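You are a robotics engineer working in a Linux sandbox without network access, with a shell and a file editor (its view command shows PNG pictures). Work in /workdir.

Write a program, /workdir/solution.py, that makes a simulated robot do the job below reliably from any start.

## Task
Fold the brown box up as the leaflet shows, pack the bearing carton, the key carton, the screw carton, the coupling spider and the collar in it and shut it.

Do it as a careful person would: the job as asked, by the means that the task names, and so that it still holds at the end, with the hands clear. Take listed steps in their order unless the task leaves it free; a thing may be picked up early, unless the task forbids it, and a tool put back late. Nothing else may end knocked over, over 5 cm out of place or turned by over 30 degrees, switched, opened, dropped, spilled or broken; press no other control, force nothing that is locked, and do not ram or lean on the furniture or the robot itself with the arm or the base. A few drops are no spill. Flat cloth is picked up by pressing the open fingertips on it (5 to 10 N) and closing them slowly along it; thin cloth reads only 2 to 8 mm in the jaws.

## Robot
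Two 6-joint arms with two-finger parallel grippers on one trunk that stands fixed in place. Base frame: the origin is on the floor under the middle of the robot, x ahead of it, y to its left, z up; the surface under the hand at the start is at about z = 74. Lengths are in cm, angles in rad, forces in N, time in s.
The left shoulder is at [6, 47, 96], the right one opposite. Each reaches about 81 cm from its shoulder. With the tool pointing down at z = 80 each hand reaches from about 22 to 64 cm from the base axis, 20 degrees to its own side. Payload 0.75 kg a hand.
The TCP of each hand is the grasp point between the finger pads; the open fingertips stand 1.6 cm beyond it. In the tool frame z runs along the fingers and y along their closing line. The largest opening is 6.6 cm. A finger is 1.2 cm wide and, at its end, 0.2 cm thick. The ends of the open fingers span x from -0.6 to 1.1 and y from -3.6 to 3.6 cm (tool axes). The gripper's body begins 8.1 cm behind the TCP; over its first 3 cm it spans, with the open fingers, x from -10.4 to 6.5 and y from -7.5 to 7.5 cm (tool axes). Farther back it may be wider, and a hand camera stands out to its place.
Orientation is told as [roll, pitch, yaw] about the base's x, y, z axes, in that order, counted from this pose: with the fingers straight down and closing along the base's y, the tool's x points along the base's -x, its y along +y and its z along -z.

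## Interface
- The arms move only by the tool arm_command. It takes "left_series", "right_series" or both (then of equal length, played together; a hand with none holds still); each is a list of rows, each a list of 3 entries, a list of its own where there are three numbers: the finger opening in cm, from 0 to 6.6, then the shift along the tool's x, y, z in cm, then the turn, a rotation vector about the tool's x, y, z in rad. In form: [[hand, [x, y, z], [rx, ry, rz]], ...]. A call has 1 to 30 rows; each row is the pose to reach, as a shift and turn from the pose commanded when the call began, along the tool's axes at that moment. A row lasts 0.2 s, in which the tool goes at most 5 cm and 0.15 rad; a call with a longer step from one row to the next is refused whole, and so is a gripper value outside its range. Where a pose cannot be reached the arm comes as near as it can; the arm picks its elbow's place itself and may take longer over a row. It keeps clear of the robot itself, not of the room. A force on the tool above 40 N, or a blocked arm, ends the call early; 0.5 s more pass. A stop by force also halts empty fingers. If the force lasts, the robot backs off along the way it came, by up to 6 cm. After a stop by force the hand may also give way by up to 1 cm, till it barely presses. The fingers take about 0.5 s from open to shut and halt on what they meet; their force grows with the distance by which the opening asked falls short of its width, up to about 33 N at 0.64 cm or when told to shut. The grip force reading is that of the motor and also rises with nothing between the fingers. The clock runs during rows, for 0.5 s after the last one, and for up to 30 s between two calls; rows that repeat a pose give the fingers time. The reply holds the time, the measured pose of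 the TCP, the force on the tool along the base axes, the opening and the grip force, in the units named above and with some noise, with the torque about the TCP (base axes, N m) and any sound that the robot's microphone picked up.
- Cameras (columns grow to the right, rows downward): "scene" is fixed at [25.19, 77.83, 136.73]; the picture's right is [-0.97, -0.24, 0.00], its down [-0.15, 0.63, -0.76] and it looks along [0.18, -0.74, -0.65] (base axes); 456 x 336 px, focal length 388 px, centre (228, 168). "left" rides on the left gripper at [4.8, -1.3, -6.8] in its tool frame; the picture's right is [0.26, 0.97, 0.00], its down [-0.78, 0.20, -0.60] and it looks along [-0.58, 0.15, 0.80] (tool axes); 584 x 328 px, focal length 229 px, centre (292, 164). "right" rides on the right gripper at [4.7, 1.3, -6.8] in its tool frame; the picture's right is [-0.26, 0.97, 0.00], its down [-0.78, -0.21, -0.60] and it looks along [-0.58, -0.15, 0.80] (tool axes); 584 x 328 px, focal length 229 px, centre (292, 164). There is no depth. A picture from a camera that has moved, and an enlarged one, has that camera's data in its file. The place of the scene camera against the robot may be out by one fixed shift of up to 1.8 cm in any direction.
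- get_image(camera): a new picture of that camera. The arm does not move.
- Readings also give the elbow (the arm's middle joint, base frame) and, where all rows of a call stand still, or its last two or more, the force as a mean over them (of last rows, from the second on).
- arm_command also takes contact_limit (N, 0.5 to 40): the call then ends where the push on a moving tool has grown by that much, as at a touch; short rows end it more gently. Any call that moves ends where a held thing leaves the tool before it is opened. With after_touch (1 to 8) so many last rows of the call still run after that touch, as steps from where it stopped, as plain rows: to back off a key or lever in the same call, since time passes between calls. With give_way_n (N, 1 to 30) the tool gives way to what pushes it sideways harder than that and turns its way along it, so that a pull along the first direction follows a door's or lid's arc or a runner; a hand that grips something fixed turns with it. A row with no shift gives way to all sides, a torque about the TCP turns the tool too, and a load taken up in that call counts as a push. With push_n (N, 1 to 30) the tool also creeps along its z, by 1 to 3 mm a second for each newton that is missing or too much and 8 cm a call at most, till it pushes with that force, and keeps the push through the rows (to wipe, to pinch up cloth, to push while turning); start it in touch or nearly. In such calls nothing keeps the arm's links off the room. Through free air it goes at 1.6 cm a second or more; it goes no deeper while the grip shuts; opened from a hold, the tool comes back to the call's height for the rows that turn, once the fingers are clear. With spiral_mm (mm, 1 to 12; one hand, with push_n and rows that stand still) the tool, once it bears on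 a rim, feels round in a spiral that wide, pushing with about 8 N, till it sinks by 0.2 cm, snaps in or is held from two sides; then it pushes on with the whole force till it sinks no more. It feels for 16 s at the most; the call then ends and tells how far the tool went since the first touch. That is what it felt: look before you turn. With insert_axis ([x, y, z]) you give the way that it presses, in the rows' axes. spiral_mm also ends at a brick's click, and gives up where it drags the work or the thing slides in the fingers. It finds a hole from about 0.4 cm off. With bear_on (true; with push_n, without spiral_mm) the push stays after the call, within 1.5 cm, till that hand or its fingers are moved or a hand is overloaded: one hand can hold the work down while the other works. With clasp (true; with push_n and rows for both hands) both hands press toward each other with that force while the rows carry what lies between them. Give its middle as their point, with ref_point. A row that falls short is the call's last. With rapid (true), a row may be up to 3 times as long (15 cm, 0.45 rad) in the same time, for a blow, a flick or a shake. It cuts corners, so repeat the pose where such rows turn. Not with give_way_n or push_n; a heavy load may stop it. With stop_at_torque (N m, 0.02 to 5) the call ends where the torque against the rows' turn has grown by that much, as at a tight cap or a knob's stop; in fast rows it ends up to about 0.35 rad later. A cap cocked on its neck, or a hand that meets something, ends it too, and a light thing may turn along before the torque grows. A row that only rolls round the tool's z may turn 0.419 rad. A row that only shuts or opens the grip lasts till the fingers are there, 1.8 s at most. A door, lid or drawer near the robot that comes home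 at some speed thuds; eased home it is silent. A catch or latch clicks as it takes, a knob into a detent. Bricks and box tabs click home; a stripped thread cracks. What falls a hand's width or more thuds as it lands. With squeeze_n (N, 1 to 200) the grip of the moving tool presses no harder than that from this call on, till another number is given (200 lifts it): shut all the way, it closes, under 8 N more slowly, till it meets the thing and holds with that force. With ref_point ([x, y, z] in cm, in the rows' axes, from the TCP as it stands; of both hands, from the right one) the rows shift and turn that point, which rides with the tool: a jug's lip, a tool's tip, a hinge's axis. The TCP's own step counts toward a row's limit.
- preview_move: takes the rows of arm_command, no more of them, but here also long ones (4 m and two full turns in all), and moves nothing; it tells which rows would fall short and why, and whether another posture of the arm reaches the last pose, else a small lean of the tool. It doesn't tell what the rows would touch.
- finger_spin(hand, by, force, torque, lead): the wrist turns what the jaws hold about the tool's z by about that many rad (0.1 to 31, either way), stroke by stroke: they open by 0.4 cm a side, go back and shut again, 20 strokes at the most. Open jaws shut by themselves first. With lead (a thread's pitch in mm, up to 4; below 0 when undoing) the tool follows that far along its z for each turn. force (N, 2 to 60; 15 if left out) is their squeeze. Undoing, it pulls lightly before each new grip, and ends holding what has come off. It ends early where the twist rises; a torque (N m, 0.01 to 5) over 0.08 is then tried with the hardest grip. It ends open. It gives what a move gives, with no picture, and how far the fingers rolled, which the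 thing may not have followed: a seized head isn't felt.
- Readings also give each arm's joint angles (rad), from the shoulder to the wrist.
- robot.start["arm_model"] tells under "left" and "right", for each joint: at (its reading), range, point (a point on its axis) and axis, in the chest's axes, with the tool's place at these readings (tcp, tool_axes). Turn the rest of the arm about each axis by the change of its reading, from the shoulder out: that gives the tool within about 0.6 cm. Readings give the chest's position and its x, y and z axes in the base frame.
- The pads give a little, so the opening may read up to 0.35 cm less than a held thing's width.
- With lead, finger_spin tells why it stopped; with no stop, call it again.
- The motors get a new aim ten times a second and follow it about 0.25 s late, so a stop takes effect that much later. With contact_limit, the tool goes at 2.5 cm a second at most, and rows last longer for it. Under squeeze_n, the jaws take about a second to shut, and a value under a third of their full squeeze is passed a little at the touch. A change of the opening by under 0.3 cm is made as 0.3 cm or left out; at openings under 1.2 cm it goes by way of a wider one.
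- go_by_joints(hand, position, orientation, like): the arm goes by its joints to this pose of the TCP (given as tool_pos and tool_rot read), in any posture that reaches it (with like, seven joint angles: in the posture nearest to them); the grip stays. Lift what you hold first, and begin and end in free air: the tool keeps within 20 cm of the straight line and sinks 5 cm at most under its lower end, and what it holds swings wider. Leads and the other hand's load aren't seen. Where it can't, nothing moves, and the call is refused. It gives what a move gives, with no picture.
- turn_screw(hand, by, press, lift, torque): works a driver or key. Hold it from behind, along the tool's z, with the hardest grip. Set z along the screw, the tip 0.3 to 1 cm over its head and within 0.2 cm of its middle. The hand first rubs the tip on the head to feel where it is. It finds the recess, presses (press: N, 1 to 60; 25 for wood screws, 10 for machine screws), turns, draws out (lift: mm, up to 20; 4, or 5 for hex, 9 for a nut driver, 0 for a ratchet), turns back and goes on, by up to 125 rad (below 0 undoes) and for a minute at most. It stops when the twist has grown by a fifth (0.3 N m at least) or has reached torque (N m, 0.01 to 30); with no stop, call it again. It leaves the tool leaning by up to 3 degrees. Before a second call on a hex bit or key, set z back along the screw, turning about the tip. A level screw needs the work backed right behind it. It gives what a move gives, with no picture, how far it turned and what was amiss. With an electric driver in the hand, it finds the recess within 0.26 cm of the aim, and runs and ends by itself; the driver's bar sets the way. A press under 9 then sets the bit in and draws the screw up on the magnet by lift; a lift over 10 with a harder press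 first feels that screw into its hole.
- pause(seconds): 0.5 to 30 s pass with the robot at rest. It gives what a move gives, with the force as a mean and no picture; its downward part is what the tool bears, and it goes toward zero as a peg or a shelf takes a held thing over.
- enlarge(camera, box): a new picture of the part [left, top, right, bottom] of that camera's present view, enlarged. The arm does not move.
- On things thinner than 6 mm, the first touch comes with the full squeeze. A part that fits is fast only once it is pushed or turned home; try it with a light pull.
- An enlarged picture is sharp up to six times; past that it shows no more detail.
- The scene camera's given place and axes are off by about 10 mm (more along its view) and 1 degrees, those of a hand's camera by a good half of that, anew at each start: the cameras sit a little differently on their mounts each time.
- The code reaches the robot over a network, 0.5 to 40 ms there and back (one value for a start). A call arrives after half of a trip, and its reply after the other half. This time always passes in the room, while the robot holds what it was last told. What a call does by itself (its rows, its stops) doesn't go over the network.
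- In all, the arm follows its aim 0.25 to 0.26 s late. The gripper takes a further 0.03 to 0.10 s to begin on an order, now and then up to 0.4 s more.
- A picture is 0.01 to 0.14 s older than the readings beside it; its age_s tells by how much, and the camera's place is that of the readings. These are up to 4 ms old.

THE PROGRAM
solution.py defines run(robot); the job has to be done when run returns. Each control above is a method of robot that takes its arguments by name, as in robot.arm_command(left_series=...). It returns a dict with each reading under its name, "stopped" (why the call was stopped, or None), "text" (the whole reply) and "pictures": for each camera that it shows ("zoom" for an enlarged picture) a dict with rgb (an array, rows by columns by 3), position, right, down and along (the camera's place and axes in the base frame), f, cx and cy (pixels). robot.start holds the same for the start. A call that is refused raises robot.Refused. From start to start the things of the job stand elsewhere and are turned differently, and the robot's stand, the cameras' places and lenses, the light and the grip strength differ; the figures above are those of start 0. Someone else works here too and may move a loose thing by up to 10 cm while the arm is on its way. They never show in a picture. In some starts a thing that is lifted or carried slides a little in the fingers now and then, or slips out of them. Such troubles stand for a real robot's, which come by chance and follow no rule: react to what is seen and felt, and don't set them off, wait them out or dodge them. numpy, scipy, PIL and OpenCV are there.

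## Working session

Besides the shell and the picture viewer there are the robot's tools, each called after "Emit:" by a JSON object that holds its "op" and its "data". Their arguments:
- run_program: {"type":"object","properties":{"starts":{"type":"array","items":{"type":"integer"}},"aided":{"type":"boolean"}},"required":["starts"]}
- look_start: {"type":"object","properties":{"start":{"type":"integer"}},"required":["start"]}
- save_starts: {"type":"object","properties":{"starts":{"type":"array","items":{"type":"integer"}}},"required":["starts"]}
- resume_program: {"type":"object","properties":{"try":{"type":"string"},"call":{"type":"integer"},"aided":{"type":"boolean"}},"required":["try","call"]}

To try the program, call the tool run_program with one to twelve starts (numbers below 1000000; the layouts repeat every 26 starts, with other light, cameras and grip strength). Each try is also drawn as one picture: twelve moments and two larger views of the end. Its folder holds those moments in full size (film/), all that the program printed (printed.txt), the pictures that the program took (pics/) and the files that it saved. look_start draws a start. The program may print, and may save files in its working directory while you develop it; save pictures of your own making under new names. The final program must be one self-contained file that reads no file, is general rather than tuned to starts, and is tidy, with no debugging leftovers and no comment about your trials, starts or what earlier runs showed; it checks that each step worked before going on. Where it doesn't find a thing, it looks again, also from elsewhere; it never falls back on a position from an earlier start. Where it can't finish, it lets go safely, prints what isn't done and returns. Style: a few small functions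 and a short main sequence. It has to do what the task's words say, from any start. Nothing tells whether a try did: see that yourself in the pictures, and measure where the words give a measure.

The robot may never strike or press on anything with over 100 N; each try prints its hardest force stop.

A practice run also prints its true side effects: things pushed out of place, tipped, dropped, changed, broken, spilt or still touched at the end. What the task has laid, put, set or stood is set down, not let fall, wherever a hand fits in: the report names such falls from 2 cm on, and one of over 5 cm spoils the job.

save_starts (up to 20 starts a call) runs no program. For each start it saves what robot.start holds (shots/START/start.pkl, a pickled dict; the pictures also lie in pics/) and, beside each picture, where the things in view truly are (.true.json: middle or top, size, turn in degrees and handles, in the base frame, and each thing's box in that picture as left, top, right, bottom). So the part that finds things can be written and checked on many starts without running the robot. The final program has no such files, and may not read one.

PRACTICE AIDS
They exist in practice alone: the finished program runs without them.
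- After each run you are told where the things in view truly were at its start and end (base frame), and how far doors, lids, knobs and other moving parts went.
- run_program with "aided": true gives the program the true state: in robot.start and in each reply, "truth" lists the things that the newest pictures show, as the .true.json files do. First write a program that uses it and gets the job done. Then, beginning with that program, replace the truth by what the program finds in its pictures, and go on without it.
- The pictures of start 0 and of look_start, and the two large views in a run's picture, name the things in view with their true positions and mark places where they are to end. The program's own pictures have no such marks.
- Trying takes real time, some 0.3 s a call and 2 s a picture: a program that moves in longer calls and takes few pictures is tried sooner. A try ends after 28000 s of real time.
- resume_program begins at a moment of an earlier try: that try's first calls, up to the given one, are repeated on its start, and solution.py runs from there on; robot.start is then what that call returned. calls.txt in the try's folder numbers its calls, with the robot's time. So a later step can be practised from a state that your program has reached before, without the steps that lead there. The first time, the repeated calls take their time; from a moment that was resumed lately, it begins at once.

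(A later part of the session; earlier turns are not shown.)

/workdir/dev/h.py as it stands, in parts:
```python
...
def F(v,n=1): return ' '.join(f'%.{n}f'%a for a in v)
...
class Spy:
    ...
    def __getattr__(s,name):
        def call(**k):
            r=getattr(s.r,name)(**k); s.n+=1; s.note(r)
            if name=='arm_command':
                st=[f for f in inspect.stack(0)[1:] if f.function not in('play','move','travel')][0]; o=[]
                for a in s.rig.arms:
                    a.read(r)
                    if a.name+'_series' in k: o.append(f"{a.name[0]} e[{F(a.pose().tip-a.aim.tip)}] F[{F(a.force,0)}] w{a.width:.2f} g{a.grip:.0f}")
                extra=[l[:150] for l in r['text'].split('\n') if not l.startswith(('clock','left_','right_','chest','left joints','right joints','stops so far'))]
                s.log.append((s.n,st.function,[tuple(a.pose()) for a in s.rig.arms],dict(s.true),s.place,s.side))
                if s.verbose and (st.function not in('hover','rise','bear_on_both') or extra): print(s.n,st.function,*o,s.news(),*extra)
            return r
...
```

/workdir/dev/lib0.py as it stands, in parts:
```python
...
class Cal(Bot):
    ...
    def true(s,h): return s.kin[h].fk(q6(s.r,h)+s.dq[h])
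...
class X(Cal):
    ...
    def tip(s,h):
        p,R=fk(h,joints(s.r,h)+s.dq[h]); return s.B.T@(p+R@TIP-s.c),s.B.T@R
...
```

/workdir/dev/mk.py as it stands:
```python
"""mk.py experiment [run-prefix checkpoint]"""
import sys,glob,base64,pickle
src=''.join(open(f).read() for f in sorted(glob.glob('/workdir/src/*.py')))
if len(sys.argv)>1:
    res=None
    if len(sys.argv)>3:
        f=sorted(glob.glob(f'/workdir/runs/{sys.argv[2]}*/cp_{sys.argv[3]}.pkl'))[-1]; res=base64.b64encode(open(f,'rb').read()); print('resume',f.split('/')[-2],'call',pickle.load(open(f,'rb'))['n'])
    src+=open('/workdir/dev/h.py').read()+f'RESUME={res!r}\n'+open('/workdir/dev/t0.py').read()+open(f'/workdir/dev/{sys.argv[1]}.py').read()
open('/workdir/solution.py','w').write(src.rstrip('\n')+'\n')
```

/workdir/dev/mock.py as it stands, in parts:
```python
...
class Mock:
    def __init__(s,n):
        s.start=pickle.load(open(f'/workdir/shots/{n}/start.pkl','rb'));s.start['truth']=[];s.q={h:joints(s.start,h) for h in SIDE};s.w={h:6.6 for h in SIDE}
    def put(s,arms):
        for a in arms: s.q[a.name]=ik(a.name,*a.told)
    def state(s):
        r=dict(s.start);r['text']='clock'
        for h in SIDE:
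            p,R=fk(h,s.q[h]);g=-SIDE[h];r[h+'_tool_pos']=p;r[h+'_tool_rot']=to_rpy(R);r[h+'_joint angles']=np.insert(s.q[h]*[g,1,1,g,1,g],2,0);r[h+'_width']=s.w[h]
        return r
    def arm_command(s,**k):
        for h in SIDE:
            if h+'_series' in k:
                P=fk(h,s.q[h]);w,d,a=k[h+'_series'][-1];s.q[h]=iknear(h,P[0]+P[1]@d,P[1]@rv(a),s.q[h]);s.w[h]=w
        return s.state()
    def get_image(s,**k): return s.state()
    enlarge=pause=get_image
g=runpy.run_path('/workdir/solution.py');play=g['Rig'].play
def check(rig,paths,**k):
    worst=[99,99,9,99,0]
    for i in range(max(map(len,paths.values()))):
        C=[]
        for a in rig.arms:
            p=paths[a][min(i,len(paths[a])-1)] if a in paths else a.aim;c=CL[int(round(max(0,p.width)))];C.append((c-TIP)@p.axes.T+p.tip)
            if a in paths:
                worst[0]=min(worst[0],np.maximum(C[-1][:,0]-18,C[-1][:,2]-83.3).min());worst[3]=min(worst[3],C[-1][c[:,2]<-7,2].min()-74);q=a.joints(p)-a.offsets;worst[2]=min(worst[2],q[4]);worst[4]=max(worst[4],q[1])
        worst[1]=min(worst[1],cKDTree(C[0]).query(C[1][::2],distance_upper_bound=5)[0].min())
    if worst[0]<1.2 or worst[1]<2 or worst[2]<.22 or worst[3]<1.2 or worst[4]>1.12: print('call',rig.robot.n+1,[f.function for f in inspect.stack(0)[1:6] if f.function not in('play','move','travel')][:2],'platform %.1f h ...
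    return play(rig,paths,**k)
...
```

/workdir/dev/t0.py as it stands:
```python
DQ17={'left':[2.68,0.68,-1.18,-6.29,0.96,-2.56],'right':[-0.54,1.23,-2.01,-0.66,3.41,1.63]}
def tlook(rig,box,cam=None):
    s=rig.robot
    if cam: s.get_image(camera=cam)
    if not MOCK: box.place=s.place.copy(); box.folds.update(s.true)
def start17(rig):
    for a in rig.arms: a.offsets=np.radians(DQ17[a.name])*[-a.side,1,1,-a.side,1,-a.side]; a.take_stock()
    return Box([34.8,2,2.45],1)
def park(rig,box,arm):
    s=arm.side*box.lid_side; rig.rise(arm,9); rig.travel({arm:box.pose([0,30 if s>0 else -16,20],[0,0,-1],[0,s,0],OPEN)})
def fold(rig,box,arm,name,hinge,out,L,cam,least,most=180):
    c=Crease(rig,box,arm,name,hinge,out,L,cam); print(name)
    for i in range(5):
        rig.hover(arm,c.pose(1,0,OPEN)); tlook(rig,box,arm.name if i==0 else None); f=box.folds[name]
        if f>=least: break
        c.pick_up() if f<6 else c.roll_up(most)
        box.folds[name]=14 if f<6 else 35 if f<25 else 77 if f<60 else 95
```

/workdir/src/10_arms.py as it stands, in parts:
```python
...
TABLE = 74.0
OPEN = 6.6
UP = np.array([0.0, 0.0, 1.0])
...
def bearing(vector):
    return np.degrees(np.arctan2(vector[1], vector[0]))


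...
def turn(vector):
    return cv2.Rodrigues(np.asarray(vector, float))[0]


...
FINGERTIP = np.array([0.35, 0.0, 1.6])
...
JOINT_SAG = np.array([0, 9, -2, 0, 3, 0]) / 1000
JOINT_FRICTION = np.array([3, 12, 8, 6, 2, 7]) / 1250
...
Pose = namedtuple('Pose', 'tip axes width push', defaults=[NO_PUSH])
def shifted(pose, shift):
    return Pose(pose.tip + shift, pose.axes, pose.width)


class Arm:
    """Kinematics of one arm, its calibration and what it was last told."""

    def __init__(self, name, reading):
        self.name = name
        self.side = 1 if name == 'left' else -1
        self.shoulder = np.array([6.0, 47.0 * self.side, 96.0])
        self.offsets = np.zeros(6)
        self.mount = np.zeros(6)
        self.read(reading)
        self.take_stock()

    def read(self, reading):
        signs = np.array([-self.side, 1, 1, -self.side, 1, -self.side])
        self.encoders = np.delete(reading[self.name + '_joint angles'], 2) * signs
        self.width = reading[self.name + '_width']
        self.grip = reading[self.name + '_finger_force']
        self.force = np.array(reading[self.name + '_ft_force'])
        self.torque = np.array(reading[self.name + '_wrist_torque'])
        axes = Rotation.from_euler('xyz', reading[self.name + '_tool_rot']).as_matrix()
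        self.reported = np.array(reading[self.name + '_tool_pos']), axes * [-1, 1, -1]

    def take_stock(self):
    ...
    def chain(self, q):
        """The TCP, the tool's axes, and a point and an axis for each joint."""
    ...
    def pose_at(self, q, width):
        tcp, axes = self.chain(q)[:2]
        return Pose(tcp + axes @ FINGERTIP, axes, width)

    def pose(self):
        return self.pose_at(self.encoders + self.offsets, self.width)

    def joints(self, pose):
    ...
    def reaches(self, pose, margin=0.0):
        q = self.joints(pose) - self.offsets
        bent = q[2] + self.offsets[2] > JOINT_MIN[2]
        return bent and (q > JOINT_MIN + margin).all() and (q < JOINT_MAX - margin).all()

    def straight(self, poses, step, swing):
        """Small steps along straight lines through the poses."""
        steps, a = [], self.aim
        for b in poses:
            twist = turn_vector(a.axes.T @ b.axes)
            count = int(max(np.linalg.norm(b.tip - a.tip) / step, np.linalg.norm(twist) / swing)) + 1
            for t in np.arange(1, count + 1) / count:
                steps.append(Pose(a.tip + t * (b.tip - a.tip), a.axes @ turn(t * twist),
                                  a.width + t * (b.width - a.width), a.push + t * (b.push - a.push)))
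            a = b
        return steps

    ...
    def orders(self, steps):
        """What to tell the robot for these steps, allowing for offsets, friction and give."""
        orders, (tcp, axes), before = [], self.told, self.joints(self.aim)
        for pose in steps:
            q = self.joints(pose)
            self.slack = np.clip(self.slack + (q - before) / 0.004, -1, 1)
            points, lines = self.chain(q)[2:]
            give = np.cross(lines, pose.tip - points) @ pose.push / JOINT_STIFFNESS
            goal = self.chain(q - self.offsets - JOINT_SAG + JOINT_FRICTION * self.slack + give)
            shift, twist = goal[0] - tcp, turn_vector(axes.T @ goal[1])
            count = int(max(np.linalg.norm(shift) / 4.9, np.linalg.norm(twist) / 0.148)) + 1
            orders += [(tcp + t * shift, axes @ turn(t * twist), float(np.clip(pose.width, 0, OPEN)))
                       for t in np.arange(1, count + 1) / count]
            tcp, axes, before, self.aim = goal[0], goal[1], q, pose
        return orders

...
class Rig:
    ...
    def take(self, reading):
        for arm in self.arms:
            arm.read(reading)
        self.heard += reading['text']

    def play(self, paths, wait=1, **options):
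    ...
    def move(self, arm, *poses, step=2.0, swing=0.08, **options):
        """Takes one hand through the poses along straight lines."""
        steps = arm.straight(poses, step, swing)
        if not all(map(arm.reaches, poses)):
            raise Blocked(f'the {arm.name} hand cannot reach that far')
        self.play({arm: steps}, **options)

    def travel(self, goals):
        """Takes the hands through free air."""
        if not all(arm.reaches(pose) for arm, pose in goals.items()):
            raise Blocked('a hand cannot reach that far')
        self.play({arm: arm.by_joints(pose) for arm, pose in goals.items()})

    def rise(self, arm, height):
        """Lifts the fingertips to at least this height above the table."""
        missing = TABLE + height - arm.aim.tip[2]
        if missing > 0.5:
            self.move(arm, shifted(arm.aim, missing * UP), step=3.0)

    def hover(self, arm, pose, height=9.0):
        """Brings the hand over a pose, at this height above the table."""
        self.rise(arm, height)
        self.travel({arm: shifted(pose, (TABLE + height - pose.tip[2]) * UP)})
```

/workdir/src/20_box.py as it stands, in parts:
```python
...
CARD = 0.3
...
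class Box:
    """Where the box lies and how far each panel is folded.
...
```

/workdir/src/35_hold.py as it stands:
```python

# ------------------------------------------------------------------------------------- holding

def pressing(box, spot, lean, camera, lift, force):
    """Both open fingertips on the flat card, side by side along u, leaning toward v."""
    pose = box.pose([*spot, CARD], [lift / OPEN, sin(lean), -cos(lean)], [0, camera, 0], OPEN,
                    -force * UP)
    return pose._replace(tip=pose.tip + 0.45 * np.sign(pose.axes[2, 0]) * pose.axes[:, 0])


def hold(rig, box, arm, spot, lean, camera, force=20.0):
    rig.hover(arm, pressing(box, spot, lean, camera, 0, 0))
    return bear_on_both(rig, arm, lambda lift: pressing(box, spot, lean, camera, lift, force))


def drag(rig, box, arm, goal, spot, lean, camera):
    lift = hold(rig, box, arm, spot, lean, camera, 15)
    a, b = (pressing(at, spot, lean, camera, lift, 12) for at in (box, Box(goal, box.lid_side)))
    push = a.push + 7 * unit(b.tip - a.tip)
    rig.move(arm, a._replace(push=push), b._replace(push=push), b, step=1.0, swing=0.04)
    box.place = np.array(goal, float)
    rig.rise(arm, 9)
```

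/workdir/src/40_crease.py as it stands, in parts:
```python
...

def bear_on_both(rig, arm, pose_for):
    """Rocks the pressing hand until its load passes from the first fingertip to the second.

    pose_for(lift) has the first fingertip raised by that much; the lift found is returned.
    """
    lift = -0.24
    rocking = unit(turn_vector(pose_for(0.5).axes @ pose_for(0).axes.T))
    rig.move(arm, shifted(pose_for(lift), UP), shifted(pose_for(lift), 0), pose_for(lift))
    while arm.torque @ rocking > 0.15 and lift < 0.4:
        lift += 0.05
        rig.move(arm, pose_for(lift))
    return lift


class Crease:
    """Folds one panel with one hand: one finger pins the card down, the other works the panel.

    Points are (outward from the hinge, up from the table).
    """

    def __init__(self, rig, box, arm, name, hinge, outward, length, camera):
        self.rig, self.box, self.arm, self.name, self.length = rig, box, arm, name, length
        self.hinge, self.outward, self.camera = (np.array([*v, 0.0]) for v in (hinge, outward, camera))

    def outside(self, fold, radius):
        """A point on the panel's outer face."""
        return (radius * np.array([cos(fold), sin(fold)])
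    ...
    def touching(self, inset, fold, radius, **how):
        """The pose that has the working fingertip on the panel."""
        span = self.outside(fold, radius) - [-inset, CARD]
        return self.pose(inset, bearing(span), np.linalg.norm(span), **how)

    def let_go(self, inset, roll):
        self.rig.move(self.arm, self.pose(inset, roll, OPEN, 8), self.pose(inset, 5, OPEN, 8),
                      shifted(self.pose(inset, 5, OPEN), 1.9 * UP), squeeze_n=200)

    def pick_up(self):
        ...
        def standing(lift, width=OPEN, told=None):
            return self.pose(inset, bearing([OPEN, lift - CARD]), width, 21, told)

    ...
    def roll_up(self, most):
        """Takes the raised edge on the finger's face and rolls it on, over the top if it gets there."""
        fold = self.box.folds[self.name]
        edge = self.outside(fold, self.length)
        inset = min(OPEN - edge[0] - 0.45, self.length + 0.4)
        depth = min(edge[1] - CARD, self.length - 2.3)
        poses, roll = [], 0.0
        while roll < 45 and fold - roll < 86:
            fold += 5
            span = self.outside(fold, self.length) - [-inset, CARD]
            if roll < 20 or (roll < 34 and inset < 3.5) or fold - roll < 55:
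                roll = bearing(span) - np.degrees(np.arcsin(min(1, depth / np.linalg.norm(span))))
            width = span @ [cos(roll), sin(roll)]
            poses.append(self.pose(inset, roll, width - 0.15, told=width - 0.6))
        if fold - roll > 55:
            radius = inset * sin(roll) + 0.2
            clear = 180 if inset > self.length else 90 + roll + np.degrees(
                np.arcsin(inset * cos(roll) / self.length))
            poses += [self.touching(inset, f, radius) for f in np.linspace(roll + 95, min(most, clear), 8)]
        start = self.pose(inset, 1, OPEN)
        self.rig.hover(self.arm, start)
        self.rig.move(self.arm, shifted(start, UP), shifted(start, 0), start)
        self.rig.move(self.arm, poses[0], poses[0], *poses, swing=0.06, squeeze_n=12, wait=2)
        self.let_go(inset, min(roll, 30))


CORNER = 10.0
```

```bash
cd /workdir
python - <<'E'
s=open('src/10_arms.py').read()
s=s.replace("""        self.reported = np.array(reading[self.name + '_tool_pos']), axes * [-1, 1, -1]
""","""        tcp, axes = np.array(reading[self.name + '_tool_pos']), axes * [-1, 1, -1]
        self.reported = tcp, axes
        self.encoders = self.joints(Pose(tcp + axes @ FINGERTIP, axes, self.width))
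""").replace("""        signs = np.array([-self.side, 1, 1, -self.side, 1, -self.side])
        self.encoders = np.delete(reading[self.name + '_joint angles'], 2) * signs
""","""        self.posture = list(reading[self.name + '_joint angles'])
""")
s=s.replace("""    def rise(self""","""    def restate(self, arm):
        \"\"\"Tells the present pose outright, since the robot's sum of many small rows drifts.\"\"\"
        tcp, axes = arm.told
        angles = Rotation.from_matrix(axes * [-1, 1, -1]).as_euler('xyz')
        self.take(self.robot.go_by_joints(hand=arm.name, position=tcp.tolist(),
                                          orientation=angles.tolist(), like=arm.posture))

    def rise(self""")
open('src/10_arms.py','w').write(s)
s=open('src/40_crease.py').read()
a=s.index('def bear_on_both');b=s.index('class Crease')
s=s[:a]+s[b:]
open('src/40_crease.py','w').write(s)
s=open('src/35_hold.py').read()
a=s.index('def pressing')
s=s[:a]+'''def bear_on_both(rig, arm, pose_for):
    """Feels for the roll at which both fingertips of the pressing hand touch.

    pose_for(lift) has one fingertip raised by that much; the lift found is returned.
    """
    low, high = pose_for(-0.35), pose_for(0.35)
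    raised = np.sign(high.axes[2, 1] - low.axes[2, 1])

    def height():
        pose = arm.pose()
        return pose.tip[2] + raised * OPEN / 2 * pose.axes[2, 1]

    rig.move(arm, shifted(low, UP), shifted(low, 0), low)
    ground = height()
    rig.move(arm, high)
    lift = 0.35
    for _ in range(4):
        gap = height() - ground
        if gap < 0.04:
            break
        lift -= min(gap, 0.7)
        rig.move(arm, pose_for(lift))
    return lift


'''+s[a:]
open('src/35_hold.py','w').write(s)
s=open('dev/mock.py').read()
s=s.replace("enlarge=pause=get_image","enlarge=pause=go_by_joints=get_image")
open('dev/mock.py','w').write(s)
E
cat > dev/t2.py <<'E'
def trial(rig,box,spy):
    global CORNER
    back,front=rig.arms; spy.verbose=False; a=front
    def err(t): print(t,F(a.pose().tip-a.aim.tip,2),'q',F(1000*(a.encoders+a.offsets-a.joints(a.aim)),0))
    r=spy.pause(seconds=.5); rig.take(r); err('start'); rig.heard=''; rig.restate(a); print(r['clock'],rig.heard[:14],rig.heard[-150:]); err('after')
    for a,nm,h,o,L,cam in((front,'inner wall',(0,-14.12),(0,-1),4.38,(-1,0)),(back,'near wing',(-7.7,22),(-1,0),4.1,(0,1))):
      c=Crease(rig,box,a,nm,h,o,L,cam); inset=OPEN-L-.55; print(nm)
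      st=lambda l,w=OPEN,told=None:c.pose(inset,bearing([OPEN,l-CARD]),w,21,told)
      rig.hover(a,st(0)); err('hover'); rig.restate(a); err('restated'); tlook(rig,box,a.name)
      for CORNER,sq,gap in((10,12,0),(10,8,0),(10,5,0),(10,17,0),(10,12,.1),(10,8,.1),(10,12,-.08),(0,12,0),(0,8,0),(20,12,0)):
        rig.move(a,shifted(st(0),1.5*UP),squeeze_n=200); tlook(rig,box)
        l=bear_on_both(rig,a,st); o=f'C{CORNER} s{sq} gap{gap} lift {l:.2f} f0 {spy.true.get(nm,0):.1f} '
        rig.move(a,st(l+gap,inset+L,3.8),squeeze_n=sq,wait=4); o+=f'w{a.width:.2f} g{a.grip:.0f} F{a.force[2]:.0f} | '
        rig.move(a,c.touching(inset,11,L,press=19,told=3.8),swing=.06); o+=f'{spy.true.get(nm,0):.1f} w{a.width:.2f} F{a.force[2]:.0f} | '
        rig.take(spy.pause(seconds=1.5)); o+=f'{spy.true.get(nm,0):.1f} w{a.width:.2f}'
        rig.move(a,st(.3),squeeze_n=200)
        if not MOCK: print(o)
      park(rig,box,a)
E
python dev/mk.py t2 027 sides; python dev/mock.py 17 | tail -3
```

```text
resume 027_start17 call 199
call 296 ['bear_on_both', 'trial'] platform 13.8 hands 99.0 q5 0.21 body z 6.0 q2 0.47
call 298 ['bear_on_both', 'trial'] platform 13.8 hands 99.0 q5 0.21 body z 6.0 q2 0.48
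FAILED the right hand cannot reach that far ['run', 'trial', 'bear_on_both', 'move']
```

Emit:
{"op": "resume_program", "data": {"try": "027_start17", "call": 199, "aided": true}}

```text
start 17: the program ran to its end; ended at 314 s after 7 calls; force stops 1, the hardest at 40 N; side effects: none; picture: runs/029_start17/film.png
truly, at the start (base frame, cm): brown box middle [34.8, 2.0, 74.1], turned 2.0 degrees; bearing carton middle [59.6, 17.3, 74.9], turned -93.0 degrees; brown box inside top [34.8, 2.2, 74.3], turned 2.0 degrees; key carton middle [54.4, 9.2, 74.9], turned -106.0 degrees; screw carton middle [57.0, -0.6, 75.0], turned 59.0 degrees; coupling spider middle [59.1, -12.1, 74.8], turned 162.0 degrees; collar middle [57.5, -25.2, 74.8], turned -1.0 degrees; brown box inner wall middle [35.5, -14.5, 74.1], turned to 0.0 degrees (shut 90.0, open 0.0); brown box wall top middle [35.4, -11.8, 74.1], turned to -0.0 degrees (shut 90.0, open 0.0); brown box front wall middle [35.2, -9.0, 74.1], turned to -0.0 degrees (shut 90.0, open 0.0); brown box left front ear middle [24.7, -9.7, 74.1], turned to -0.0 degrees (shut 90.0, open 0.0); brown box lid middle [33.8, 23.6, 74.1], turned to 0.0 degrees (shut 90.0, open 0.0); brown box back wall middle [34.3, 13.1, 74.1], turned to -0.0 degrees (shut 90.0, open 0.0); brown box right front ear middle [45.8, -8.7, 74.1], turned to -0.0 degrees (shut 90.0, open 0.0); brown box right lid wing middle [43.4, 24.4, 74.1], turned to 0.0 degrees (shut 90.0, open 0.0); brown box right back ear middle [44.8, 13.5, 74.1], turned to 0.0 degrees (shut 90.0, open 0.0)
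truly, at the end (base frame, cm): brown box middle [40.9, -7.3, 74.2], turned 1.0 degrees; bearing carton middle [59.6, 17.3, 74.9], turned -93.0 degrees; brown box inside top [40.9, -7.1, 74.3], turned 1.0 degrees; key carton middle [54.4, 9.2, 74.9], turned -106.0 degrees; screw carton middle [57.0, -0.6, 75.0], turned 59.0 degrees; coupling spider middle [59.1, -12.1, 74.8], turned 162.0 degrees; collar middle [57.5, -25.2, 74.8], turned -1.0 degrees; brown box inner wall middle [41.2, -23.8, 74.2], turned to -0.3 degrees (shut 90.0, open 0.0); brown box wall top middle [41.1, -21.1, 74.2], turned to 1.1 degrees (shut 90.0, open 0.0); brown box front wall middle [41.1, -18.3, 74.1], turned to -0.0 degrees (shut 90.0, open 0.0); brown box right front ear middle [50.0, -18.4, 76.4], turned to -0.9 degrees (shut 90.0, open 0.0); brown box left front ear middle [32.0, -18.6, 76.4], turned to 0.2 degrees (shut 90.0, open 0.0); yellow hex key middle [30.5, 41.5, 80.0], turned -90.0 degrees; brown box right side middle [49.8, -7.1, 76.5], turned to 72.7 degrees (shut 90.0, open 0.0); brown box left side middle [31.8, -7.4, 76.4], turned to 66.3 degrees (shut 90.0, open 0.0); key block middle [30.5, 41.5, 76.1], turned -90.0 degrees
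truly, parts that move: brown box inner wall turns from 90 (shut) to 0 (open) degrees: 0 at the start, -0.3 to 0 on the way, -0.3 at the end; brown box wall top turns from 90 (shut) to 0 (open) degrees: -0 at the start, -0 to 1.1 on the way, 1.1 at the end; brown box front wall turns from 90 (shut) to 0 (open) degrees: -0 at the start, -0 to -0 on the way, -0 at the end; brown box left front ear turns from 90 (shut) to 0 (open) degrees: -0 at the start, -0 to 0.2 on the way, 0.2 at the end; brown box lid turns from 90 (shut) to 0 (open) degrees: 0 at the start, 0 to 0 on the way, 0 at the end; brown box back wall turns from 90 (shut) to 0 (open) degrees: -0 at the start, -0 to -0 on the way, -0 at the end; brown box right front ear turns from 90 (shut) to 0 (open) degrees: -0 at the start, -0.9 to -0 on the way, -0.9 at the end; brown box right lid wing turns from 90 (shut) to 0 (open) degrees: 0 at the start, 0 to 0 on the way, 0 at the end
```

```bash
cd /workdir; ./o
```

```text
start -0.34 0.40 0.04 q 7 -5 5 11 -4 6
304.9 clock: 305.6
l , 1.25, -1.023]
right_elbow: [16.5, -39.6, 123.71]
chest position: [0.01, -0.0, 95.99]
chest axes: [[1.0, 0.0, 0.0], [0.0, 1.0, 0.0], [0.0, 0.0, 1.0]]
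after -0.32 0.07 0.06 q 3 -5 5 4 3 4
inner wall
hover -0.26 -0.38 -0.56 q -3 8 9 -1 -2 2
restated -0.28 -0.38 -0.58 q -3 8 10 -1 -2 2
FAILED stopped in row 4 (right hand): the force on the tool passed its limit at 40 N (the readings are from after the stop); the commanded pose is now the measured one ['run', 'trial', 'bear_on_both',
```

```bash
cd /workdir; python - <<'E'
s=open('src/10_arms.py').read()
s=s.replace("""            count = int(max(np.linalg.norm(b.tip - a.tip) / step, np.linalg.norm(twist) / swing)) + 1
""","""            count = int(max(np.linalg.norm(b.tip - a.tip) / step, np.linalg.norm(twist) / swing,
                            np.linalg.norm(b.push - a.push) / 5)) + 1
""")
open('src/10_arms.py','w').write(s)
E
sed -i 's/4.38,(-1,0))/4.38,(1,0))/' dev/t2.py; sed -i 's/,w,21,told/,w,18,told/; s/press=19/press=18/' dev/t2.py
python dev/mk.py t2 027 sides; python dev/mock.py 17 | tail -3
```

```text
resume 027_start17 call 199
hover -0.17 -0.12 -0.22 q -2 1 8 5 -5 -6
restated -0.17 -0.12 -0.22 q -2 1 8 5 -5 -6
FAILED the right hand cannot reach that far ['run', 'trial', 'move']
```

Emit:
{"op": "resume_program", "data": {"try": "027_start17", "call": 199, "aided": true}}

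```text
start 17: the program ran to its end; ended at 449 s after 99 calls; force stops 1, the hardest at 46 N; side effects: none; picture: runs/030_start17/film.png
truly, at the start (base frame, cm): brown box middle [34.8, 2.0, 74.1], turned 2.0 degrees; bearing carton middle [59.6, 17.3, 74.9], turned -93.0 degrees; brown box inside top [34.8, 2.2, 74.3], turned 2.0 degrees; key carton middle [54.4, 9.2, 74.9], turned -106.0 degrees; screw carton middle [57.0, -0.6, 75.0], turned 59.0 degrees; coupling spider middle [59.1, -12.1, 74.8], turned 162.0 degrees; collar middle [57.5, -25.2, 74.8], turned -1.0 degrees; brown box inner wall middle [35.5, -14.5, 74.1], turned to 0.0 degrees (shut 90.0, open 0.0); brown box wall top middle [35.4, -11.8, 74.1], turned to -0.0 degrees (shut 90.0, open 0.0); brown box front wall middle [35.2, -9.0, 74.1], turned to -0.0 degrees (shut 90.0, open 0.0); brown box left front ear middle [24.7, -9.7, 74.1], turned to -0.0 degrees (shut 90.0, open 0.0); brown box lid middle [33.8, 23.6, 74.1], turned to 0.0 degrees (shut 90.0, open 0.0); brown box back wall middle [34.3, 13.1, 74.1], turned to -0.0 degrees (shut 90.0, open 0.0); brown box right front ear middle [45.8, -8.7, 74.1], turned to -0.0 degrees (shut 90.0, open 0.0); brown box right lid wing middle [43.4, 24.4, 74.1], turned to 0.0 degrees (shut 90.0, open 0.0); brown box right back ear middle [44.8, 13.5, 74.1], turned to 0.0 degrees (shut 90.0, open 0.0)
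truly, at the end (base frame, cm): brown box middle [39.9, -8.4, 74.2], turned -1.0 degrees; bearing carton middle [59.6, 17.3, 74.9], turned -93.0 degrees; brown box inside top [39.9, -8.2, 74.3], turned -1.0 degrees; key carton middle [54.4, 9.2, 74.9], turned -106.0 degrees; screw carton middle [57.0, -0.6, 75.0], turned 59.0 degrees; coupling spider middle [59.1, -12.1, 74.8], turned 162.0 degrees; collar middle [57.5, -25.2, 74.8], turned -1.0 degrees; brown box left lid wing middle [30.9, 13.8, 74.2], turned to 0.4 degrees (shut 90.0, open 0.0); brown box lid middle [40.5, 13.3, 74.1], turned to 0.0 degrees (shut 90.0, open 0.0); brown box left back ear middle [31.1, 2.9, 76.3], turned to 0.2 degrees (shut 90.0, open 0.0); brown box lid flap middle [40.7, 23.3, 74.2], turned to 0.0 degrees (shut 90.0, open 0.0); brown box back wall middle [40.2, 2.7, 74.2], turned to 0.0 degrees (shut 90.0, open 0.0); brown box right lid wing middle [50.0, 13.3, 74.2], turned to 0.2 degrees (shut 90.0, open 0.0); brown box inner wall middle [39.5, -24.9, 74.2], turned to 0.4 degrees (shut 90.0, open 0.0); brown box wall top middle [39.6, -22.2, 74.2], turned to 1.4 degrees (shut 90.0, open 0.0); brown box right front ear middle [48.6, -19.8, 76.4], turned to -0.8 degrees (shut 90.0, open 0.0)
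truly, parts that move: brown box inner wall turns from 90 (shut) to 0 (open) degrees: 0 at the start, -0.3 to 6.4 on the way, 0.4 at the end; brown box wall top turns from 90 (shut) to 0 (open) degrees: -0 at the start, -0 to 6.5 on the way, 1.4 at the end; brown box front wall turns from 90 (shut) to 0 (open) degrees: -0 at the start, -0.2 to -0 on the way, -0.1 at the end; brown box left front ear turns from 90 (shut) to 0 (open) degrees: -0 at the start, -0 to 0.2 on the way, 0.2 at the end; brown box lid turns from 90 (shut) to 0 (open) degrees: 0 at the start, 0 to 0 on the way, 0 at the end; brown box back wall turns from 90 (shut) to 0 (open) degrees: -0 at the start, -0 to -0 on the way, 0 at the end; brown box right front ear turns from 90 (shut) to 0 (open) degrees: -0 at the start, -0.9 to -0 on the way, -0.8 at the end; brown box right lid wing turns from 90 (shut) to 0 (open) degrees: 0 at the start, 0 to 0.2 on the way, 0.2 at the end
```

```bash
cd /workdir; ./o | tail -n +7
```

```text
after -0.32 0.07 0.06 q 3 -5 5 4 3 4
inner wall
hover -0.38 -0.12 -0.55 q 3 6 12 -1 -6 3
restated -0.39 -0.13 -0.56 q 3 6 12 -1 -7 3
C10 s12 gap0 lift -0.09 f0 -0.3 w6.08 g10 F25 | 5.4 w6.02 F29 | 5.4 w6.02
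C10 s8 gap0 lift -0.12 f0 0.5 w6.27 g7 F25 | 5.9 w6.08 F28 | 6.0 w6.08
C10 s5 gap0 lift -0.04 f0 0.4 w6.38 g4 F25 | 4.3 w6.08 F28 | 4.3 w6.08
C10 s17 gap0 lift -0.02 f0 0.8 w6.10 g16 F22 | 6.3 w6.05 F27 | 6.4 w6.05
C10 s12 gap0.1 lift -0.03 f0 1.0 w6.10 g12 F24 | 6.0 w6.08 F27 | 6.0 w6.05
C10 s8 gap0.1 lift -0.18 f0 0.5 w5.74 g7 F26 | 5.6 w5.71 F29 | 5.6 w5.71
C10 s12 gap-0.08 lift -0.03 f0 0.5 w5.91 g11 F21 | 5.9 w5.80 F28 | 5.9 w5.80
C0 s12 gap0 lift -0.03 f0 0.4 w6.08 g12 F23 | 5.7 w6.05 F28 | 5.8 w6.02
C0 s8 gap0 lift -0.04 f0 0.5 w5.99 g6 F22 | 5.5 w5.94 F27 | 5.5 w5.94
C20 s12 gap0 lift -0.06 f0 0.5 w5.99 g9 F22 | 5.8 w5.94 F28 | 5.9 w5.94
near wing
hover -0.09 0.31 0.02 q 4 -6 7 2 5 3
restated -0.17 0.29 -0.41 q 2 4 9 -2 -3 3
FAILED stopped in row 7 (left hand): the force on the tool passed its limit at 46 N (the readings are from after the stop); the commanded pose is now the measured one ['run', 'trial', 'bear_on_both', 
```

```bash
cd /workdir; python - <<'E'
s=open('src/10_arms.py').read()
s=s.replace("np.linalg.norm(b.push - a.push) / 5","np.linalg.norm(b.push - a.push) / 4")
s=s.replace("""        self.mount = np.zeros(6)
""","""        self.mount = np.zeros(6)
        self.trim = 0.0
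""")
s=s.replace("""            q = self.joints(pose)
            self.slack""","""            q = self.joints(pose)
            self.slack""")
s=s.replace("""            goal = self.chain(q - self.offsets - JOINT_SAG + JOINT_FRICTION * self.slack + give)
""","""            goal = self.chain(q - self.offsets - JOINT_SAG + JOINT_FRICTION * self.slack + give)
            goal = goal[0] + self.trim * UP, goal[1]
""")
s=s.replace("""        return self.pose_at(self.encoders + self.offsets, self.width)
""","""        return shifted(self.pose_at(self.encoders + self.offsets, self.width), -self.trim * UP)
""")
s=s.replace("""        self.travel({arm: shifted(pose, (TABLE + height - pose.tip[2]) * UP)})
""","""        self.travel({arm: shifted(pose, (TABLE + height - pose.tip[2]) * UP)})
        self.restate(arm)

    def land(self, arm, pose):
        \"\"\"Sets a fingertip down gently and learns from the touch how high the hand truly is.\"\"\"
        self.move(arm, shifted(pose, 1.2 * UP), wait=0)
        self.move(arm, shifted(pose, 0), pose._replace(push=-8 * UP), step=0.41)
        arm.trim += np.clip(lowest(arm.pose()) - lowest(pose), -0.5, 0.5)
""")
s=s.replace("""class Arm:""",'''def lowest(pose):
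    """The height of the lowest corner of the fingertips."""
    return pose.tip[2] - np.abs(pose.axes[2, :2]) @ [0.45, pose.width / 2]


class Arm:''')
open('src/10_arms.py','w').write(s)
s=open('src/35_hold.py').read()
s=s.replace("""    rig.move(arm, shifted(low, UP), shifted(low, 0), low)
""","""    rig.land(arm, low)
    rig.move(arm, low)
""")
open('src/35_hold.py','w').write(s)
s=open('src/40_crease.py').read()
s=s.replace("""self.rig.move(self.arm, shifted(start, UP), shifted(start, 0), start)
""","""self.rig.land(self.arm, start)
        self.rig.move(self.arm, start)
""").replace("width, 21, told","width, 18, told").replace("press=19","press=18")
open('src/40_crease.py','w').write(s)
s=open('dev/h.py').read()
s=s.replace("('hover','rise','bear_on_both')","('hover','rise','bear_on_both','land','park')")
open('dev/h.py','w').write(s)
s=open('dev/mock.py').read()
s=s.replace("    worst=[99,99,9,99,0]\n","    worst=[99,99,9,99,0]\n    for a in rig.arms: a.trim=0\n")
open('dev/mock.py','w').write(s)
E
cat > dev/t2.py <<'E'
def trial(rig,box,spy):
    back,front=rig.arms; spy.verbose=False
    for a in rig.arms: a.trim=0
    for a,nm,h,o,L,cam,sq in((front,'inner wall',(0,-14.12),(0,-1),4.38,(1,0),12),(back,'near wing',(-7.7,22),(-1,0),4.1,(0,1),8),(back,'flap',(0,29.75),(0,1),3.97,(1,0),16),(back,'far wing',(7.7,26),(1,0),4.1,(0,1),12)):
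        c=Crease(rig,box,a,nm,h,o,L,cam); inset=OPEN-L-.55
        st=lambda l,w=OPEN,told=None:c.pose(inset,bearing([OPEN,l-CARD]),w,18,told)
        rig.hover(a,st(0)); tlook(rig,box,a.name)
        l=bear_on_both(rig,a,st); print(nm,f's{sq} lift {l:.2f} trim {a.trim:.2f} F',F(a.force,0))
        rig.move(a,st(l,inset+L,3.8),squeeze_n=sq,wait=4); o=f'w{a.width:.2f} g{a.grip:.0f} F{a.force[2]:.0f}'
        for f in range(8,73,8):
            p=c.touching(inset,f,L,press=18); rig.move(a,p._replace(width=3.),swing=.06); o+=f' | {f}:{spy.true.get(nm,0):.0f} dw{a.width-p.width:.2f} g{a.grip:.0f} F{np.linalg.norm(a.force):.0f}'
            if a.width<3.2 and not MOCK: break
        c.let_go(inset,30)
        if not MOCK: print(o,'rest',spy.true.get(nm,0))
        park(rig,box,a)
E
python dev/mk.py t2 027 sides; python dev/mock.py 17 | tail -8
```

```text
resume 027_start17 call 199
inner wall s12 lift -1.11 trim 0.00 F 1 0 -1
call 219 ['trial', 'run'] platform 12.9 hands 99.0 q5 1.79 body z 2.1 q2 1.13
near wing s8 lift -1.05 trim 0.00 F 0 0 0
flap s16 lift -1.05 trim 0.00 F 0 0 0
far wing s12 lift -0.35 trim 0.00 F 0 0 0
```

```bash
cd /workdir; sed -i 's/lift -= min(gap, 0.7)/lift = max(lift - gap, -0.35)/' src/35_hold.py; python dev/mk.py t2 027 sides
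```

```text
resume 027_start17 call 199
```

Emit:
{"op": "resume_program", "data": {"try": "027_start17", "call": 199, "aided": true}}

```text
start 17: the program ran to its end; ended at 349 s after 30 calls; force stops 1, the hardest at 42 N; side effects: none; picture: runs/031_start17/film.png
truly, at the start (base frame, cm): brown box middle [34.8, 2.0, 74.1], turned 2.0 degrees; bearing carton middle [59.6, 17.3, 74.9], turned -93.0 degrees; brown box inside top [34.8, 2.2, 74.3], turned 2.0 degrees; key carton middle [54.4, 9.2, 74.9], turned -106.0 degrees; screw carton middle [57.0, -0.6, 75.0], turned 59.0 degrees; coupling spider middle [59.1, -12.1, 74.8], turned 162.0 degrees; collar middle [57.5, -25.2, 74.8], turned -1.0 degrees; brown box inner wall middle [35.5, -14.5, 74.1], turned to 0.0 degrees (shut 90.0, open 0.0); brown box wall top middle [35.4, -11.8, 74.1], turned to -0.0 degrees (shut 90.0, open 0.0); brown box front wall middle [35.2, -9.0, 74.1], turned to -0.0 degrees (shut 90.0, open 0.0); brown box left front ear middle [24.7, -9.7, 74.1], turned to -0.0 degrees (shut 90.0, open 0.0); brown box lid middle [33.8, 23.6, 74.1], turned to 0.0 degrees (shut 90.0, open 0.0); brown box back wall middle [34.3, 13.1, 74.1], turned to -0.0 degrees (shut 90.0, open 0.0); brown box right front ear middle [45.8, -8.7, 74.1], turned to -0.0 degrees (shut 90.0, open 0.0); brown box right lid wing middle [43.4, 24.4, 74.1], turned to 0.0 degrees (shut 90.0, open 0.0); brown box right back ear middle [44.8, 13.5, 74.1], turned to 0.0 degrees (shut 90.0, open 0.0)
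truly, at the end (base frame, cm): brown box middle [41.1, -6.4, 74.2], turned 1.0 degrees; bearing carton middle [59.6, 17.3, 74.9], turned -93.0 degrees; brown box inside top [41.1, -6.2, 74.3], turned 1.0 degrees; key carton middle [54.4, 9.2, 74.9], turned -106.0 degrees; screw carton middle [57.0, -0.6, 75.0], turned 59.0 degrees; coupling spider middle [59.1, -12.1, 74.8], turned 162.0 degrees; collar middle [57.5, -25.2, 74.8], turned -1.0 degrees; brown box left lid wing middle [31.0, 15.3, 74.2], turned to 0.4 degrees (shut 90.0, open 0.0); brown box lid middle [40.5, 15.3, 74.1], turned to 0.0 degrees (shut 90.0, open 0.0); brown box left back ear middle [31.7, 4.4, 76.3], turned to 0.2 degrees (shut 90.0, open 0.0); brown box lid flap middle [40.3, 25.4, 74.2], turned to 0.0 degrees (shut 90.0, open 0.0); brown box back wall middle [40.8, 4.7, 74.2], turned to 0.0 degrees (shut 90.0, open 0.0); brown box right lid wing middle [50.1, 15.8, 74.2], turned to 0.2 degrees (shut 90.0, open 0.0); brown box inner wall middle [41.5, -22.6, 75.2], turned to 27.1 degrees (shut 90.0, open 0.0); brown box wall top middle [41.4, -20.2, 74.2], turned to -0.1 degrees (shut 90.0, open 0.0); brown box right back ear middle [49.7, 4.9, 76.4], turned to -0.9 degrees (shut 90.0, open 0.0)
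truly, parts that move: brown box inner wall turns from 90 (shut) to 0 (open) degrees: 0 at the start, -0.3 to 60.3 on the way, 27.1 at the end; brown box wall top turns from 90 (shut) to 0 (open) degrees: -0 at the start, -0.1 to 14.1 on the way, -0.1 at the end; brown box front wall turns from 90 (shut) to 0 (open) degrees: -0 at the start, -0.3 to -0 on the way, -0 at the end; brown box left front ear turns from 90 (shut) to 0 (open) degrees: -0 at the start, -0 to 0.2 on the way, 0.2 at the end; brown box lid turns from 90 (shut) to 0 (open) degrees: 0 at the start, 0 to 0 on the way, 0 at the end; brown box back wall turns from 90 (shut) to 0 (open) degrees: -0 at the start, -0 to -0 on the way, 0 at the end; brown box right front ear turns from 90 (shut) to 0 (open) degrees: -0 at the start, -0.9 to -0 on the way, -0.8 at the end; brown box right lid wing turns from 90 (shut) to 0 (open) degrees: 0 at the start, 0 to 0.2 on the way, 0.2 at the end
```

```bash
cd /workdir; ./o "" 400
```

```text
inner wall s12 lift -0.20 trim 0.09 F 2 3 23
w5.35 g10 F28 | 8:4 dw-0.75 g11 F34 | 16:8 dw-0.75 g12 F32 | 24:11 dw-0.71 g12 F32 | 32:15 dw-0.65 g11 F32 | 40:22 dw-0.62 g10 F31 | 48:31 dw-0.66 g10 F32 | 56:43 dw-0.68 g11 F32 | 64:52 dw-0.59 g12 F30 | 72:60 dw-0.49 g10 F32 rest 27.1
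FAILED stopped in row 4 (left hand): the force on the tool passed its limit at 42 N (the readings are from after the stop); the commanded pose is now the measured one ['run', 'trial', 'bear_on_both', 'move', 'play']
```

```bash
cd /workdir; cat > dev/t3.py <<'E'
def trial(rig,box,spy):
    global JOINT_SAG,JOINT_FRICTION
    JOINT_SAG=JOINT_SAG*0; JOINT_FRICTION=JOINT_FRICTION*0
    spy.verbose=False; rs=np.random.RandomState(1); D=[]
    def rec(k):
        for a in rig.arms: D.append((a.name,k,a.joints(a.aim),a.encoders,a.force,a.torque))
    for i in range(12):
        G={}
        for a in rig.arms:
            while 1:
                b=Box([rs.uniform(32,52),a.side*rs.uniform(15,24),rs.uniform(-90,90)],1); p=b.pose([0,0,rs.uniform(9,12)],[*rs.uniform(-.3,.3,2),-1],[-1,0,0],OPEN)
                if a.reaches(p,.1) and p.axes[1,2]*a.side<0: break
            G[a]=p
        rig.travel(G)
        for a in rig.arms: rig.restate(a)
        rec('fast'); s=rs.choice([-1,1],6)
        for k,n,d in(('slow',5,.035),('slow',8,-.035),('mid',2,.035)):
            rig.play({a:[a.pose_at(a.joints(a.aim)+t*(a.joints(G[a])+d*s-a.joints(a.aim)),OPEN) for t in np.arange(1,n+1)/n] for a in rig.arms},wait=3); rec((k,s*np.sign(d)))
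    if not MOCK: pickle.dump(D,open('D.pkl','wb'))
E
python dev/mk.py t3; python dev/mock.py 17
```

```text
(no output)
```

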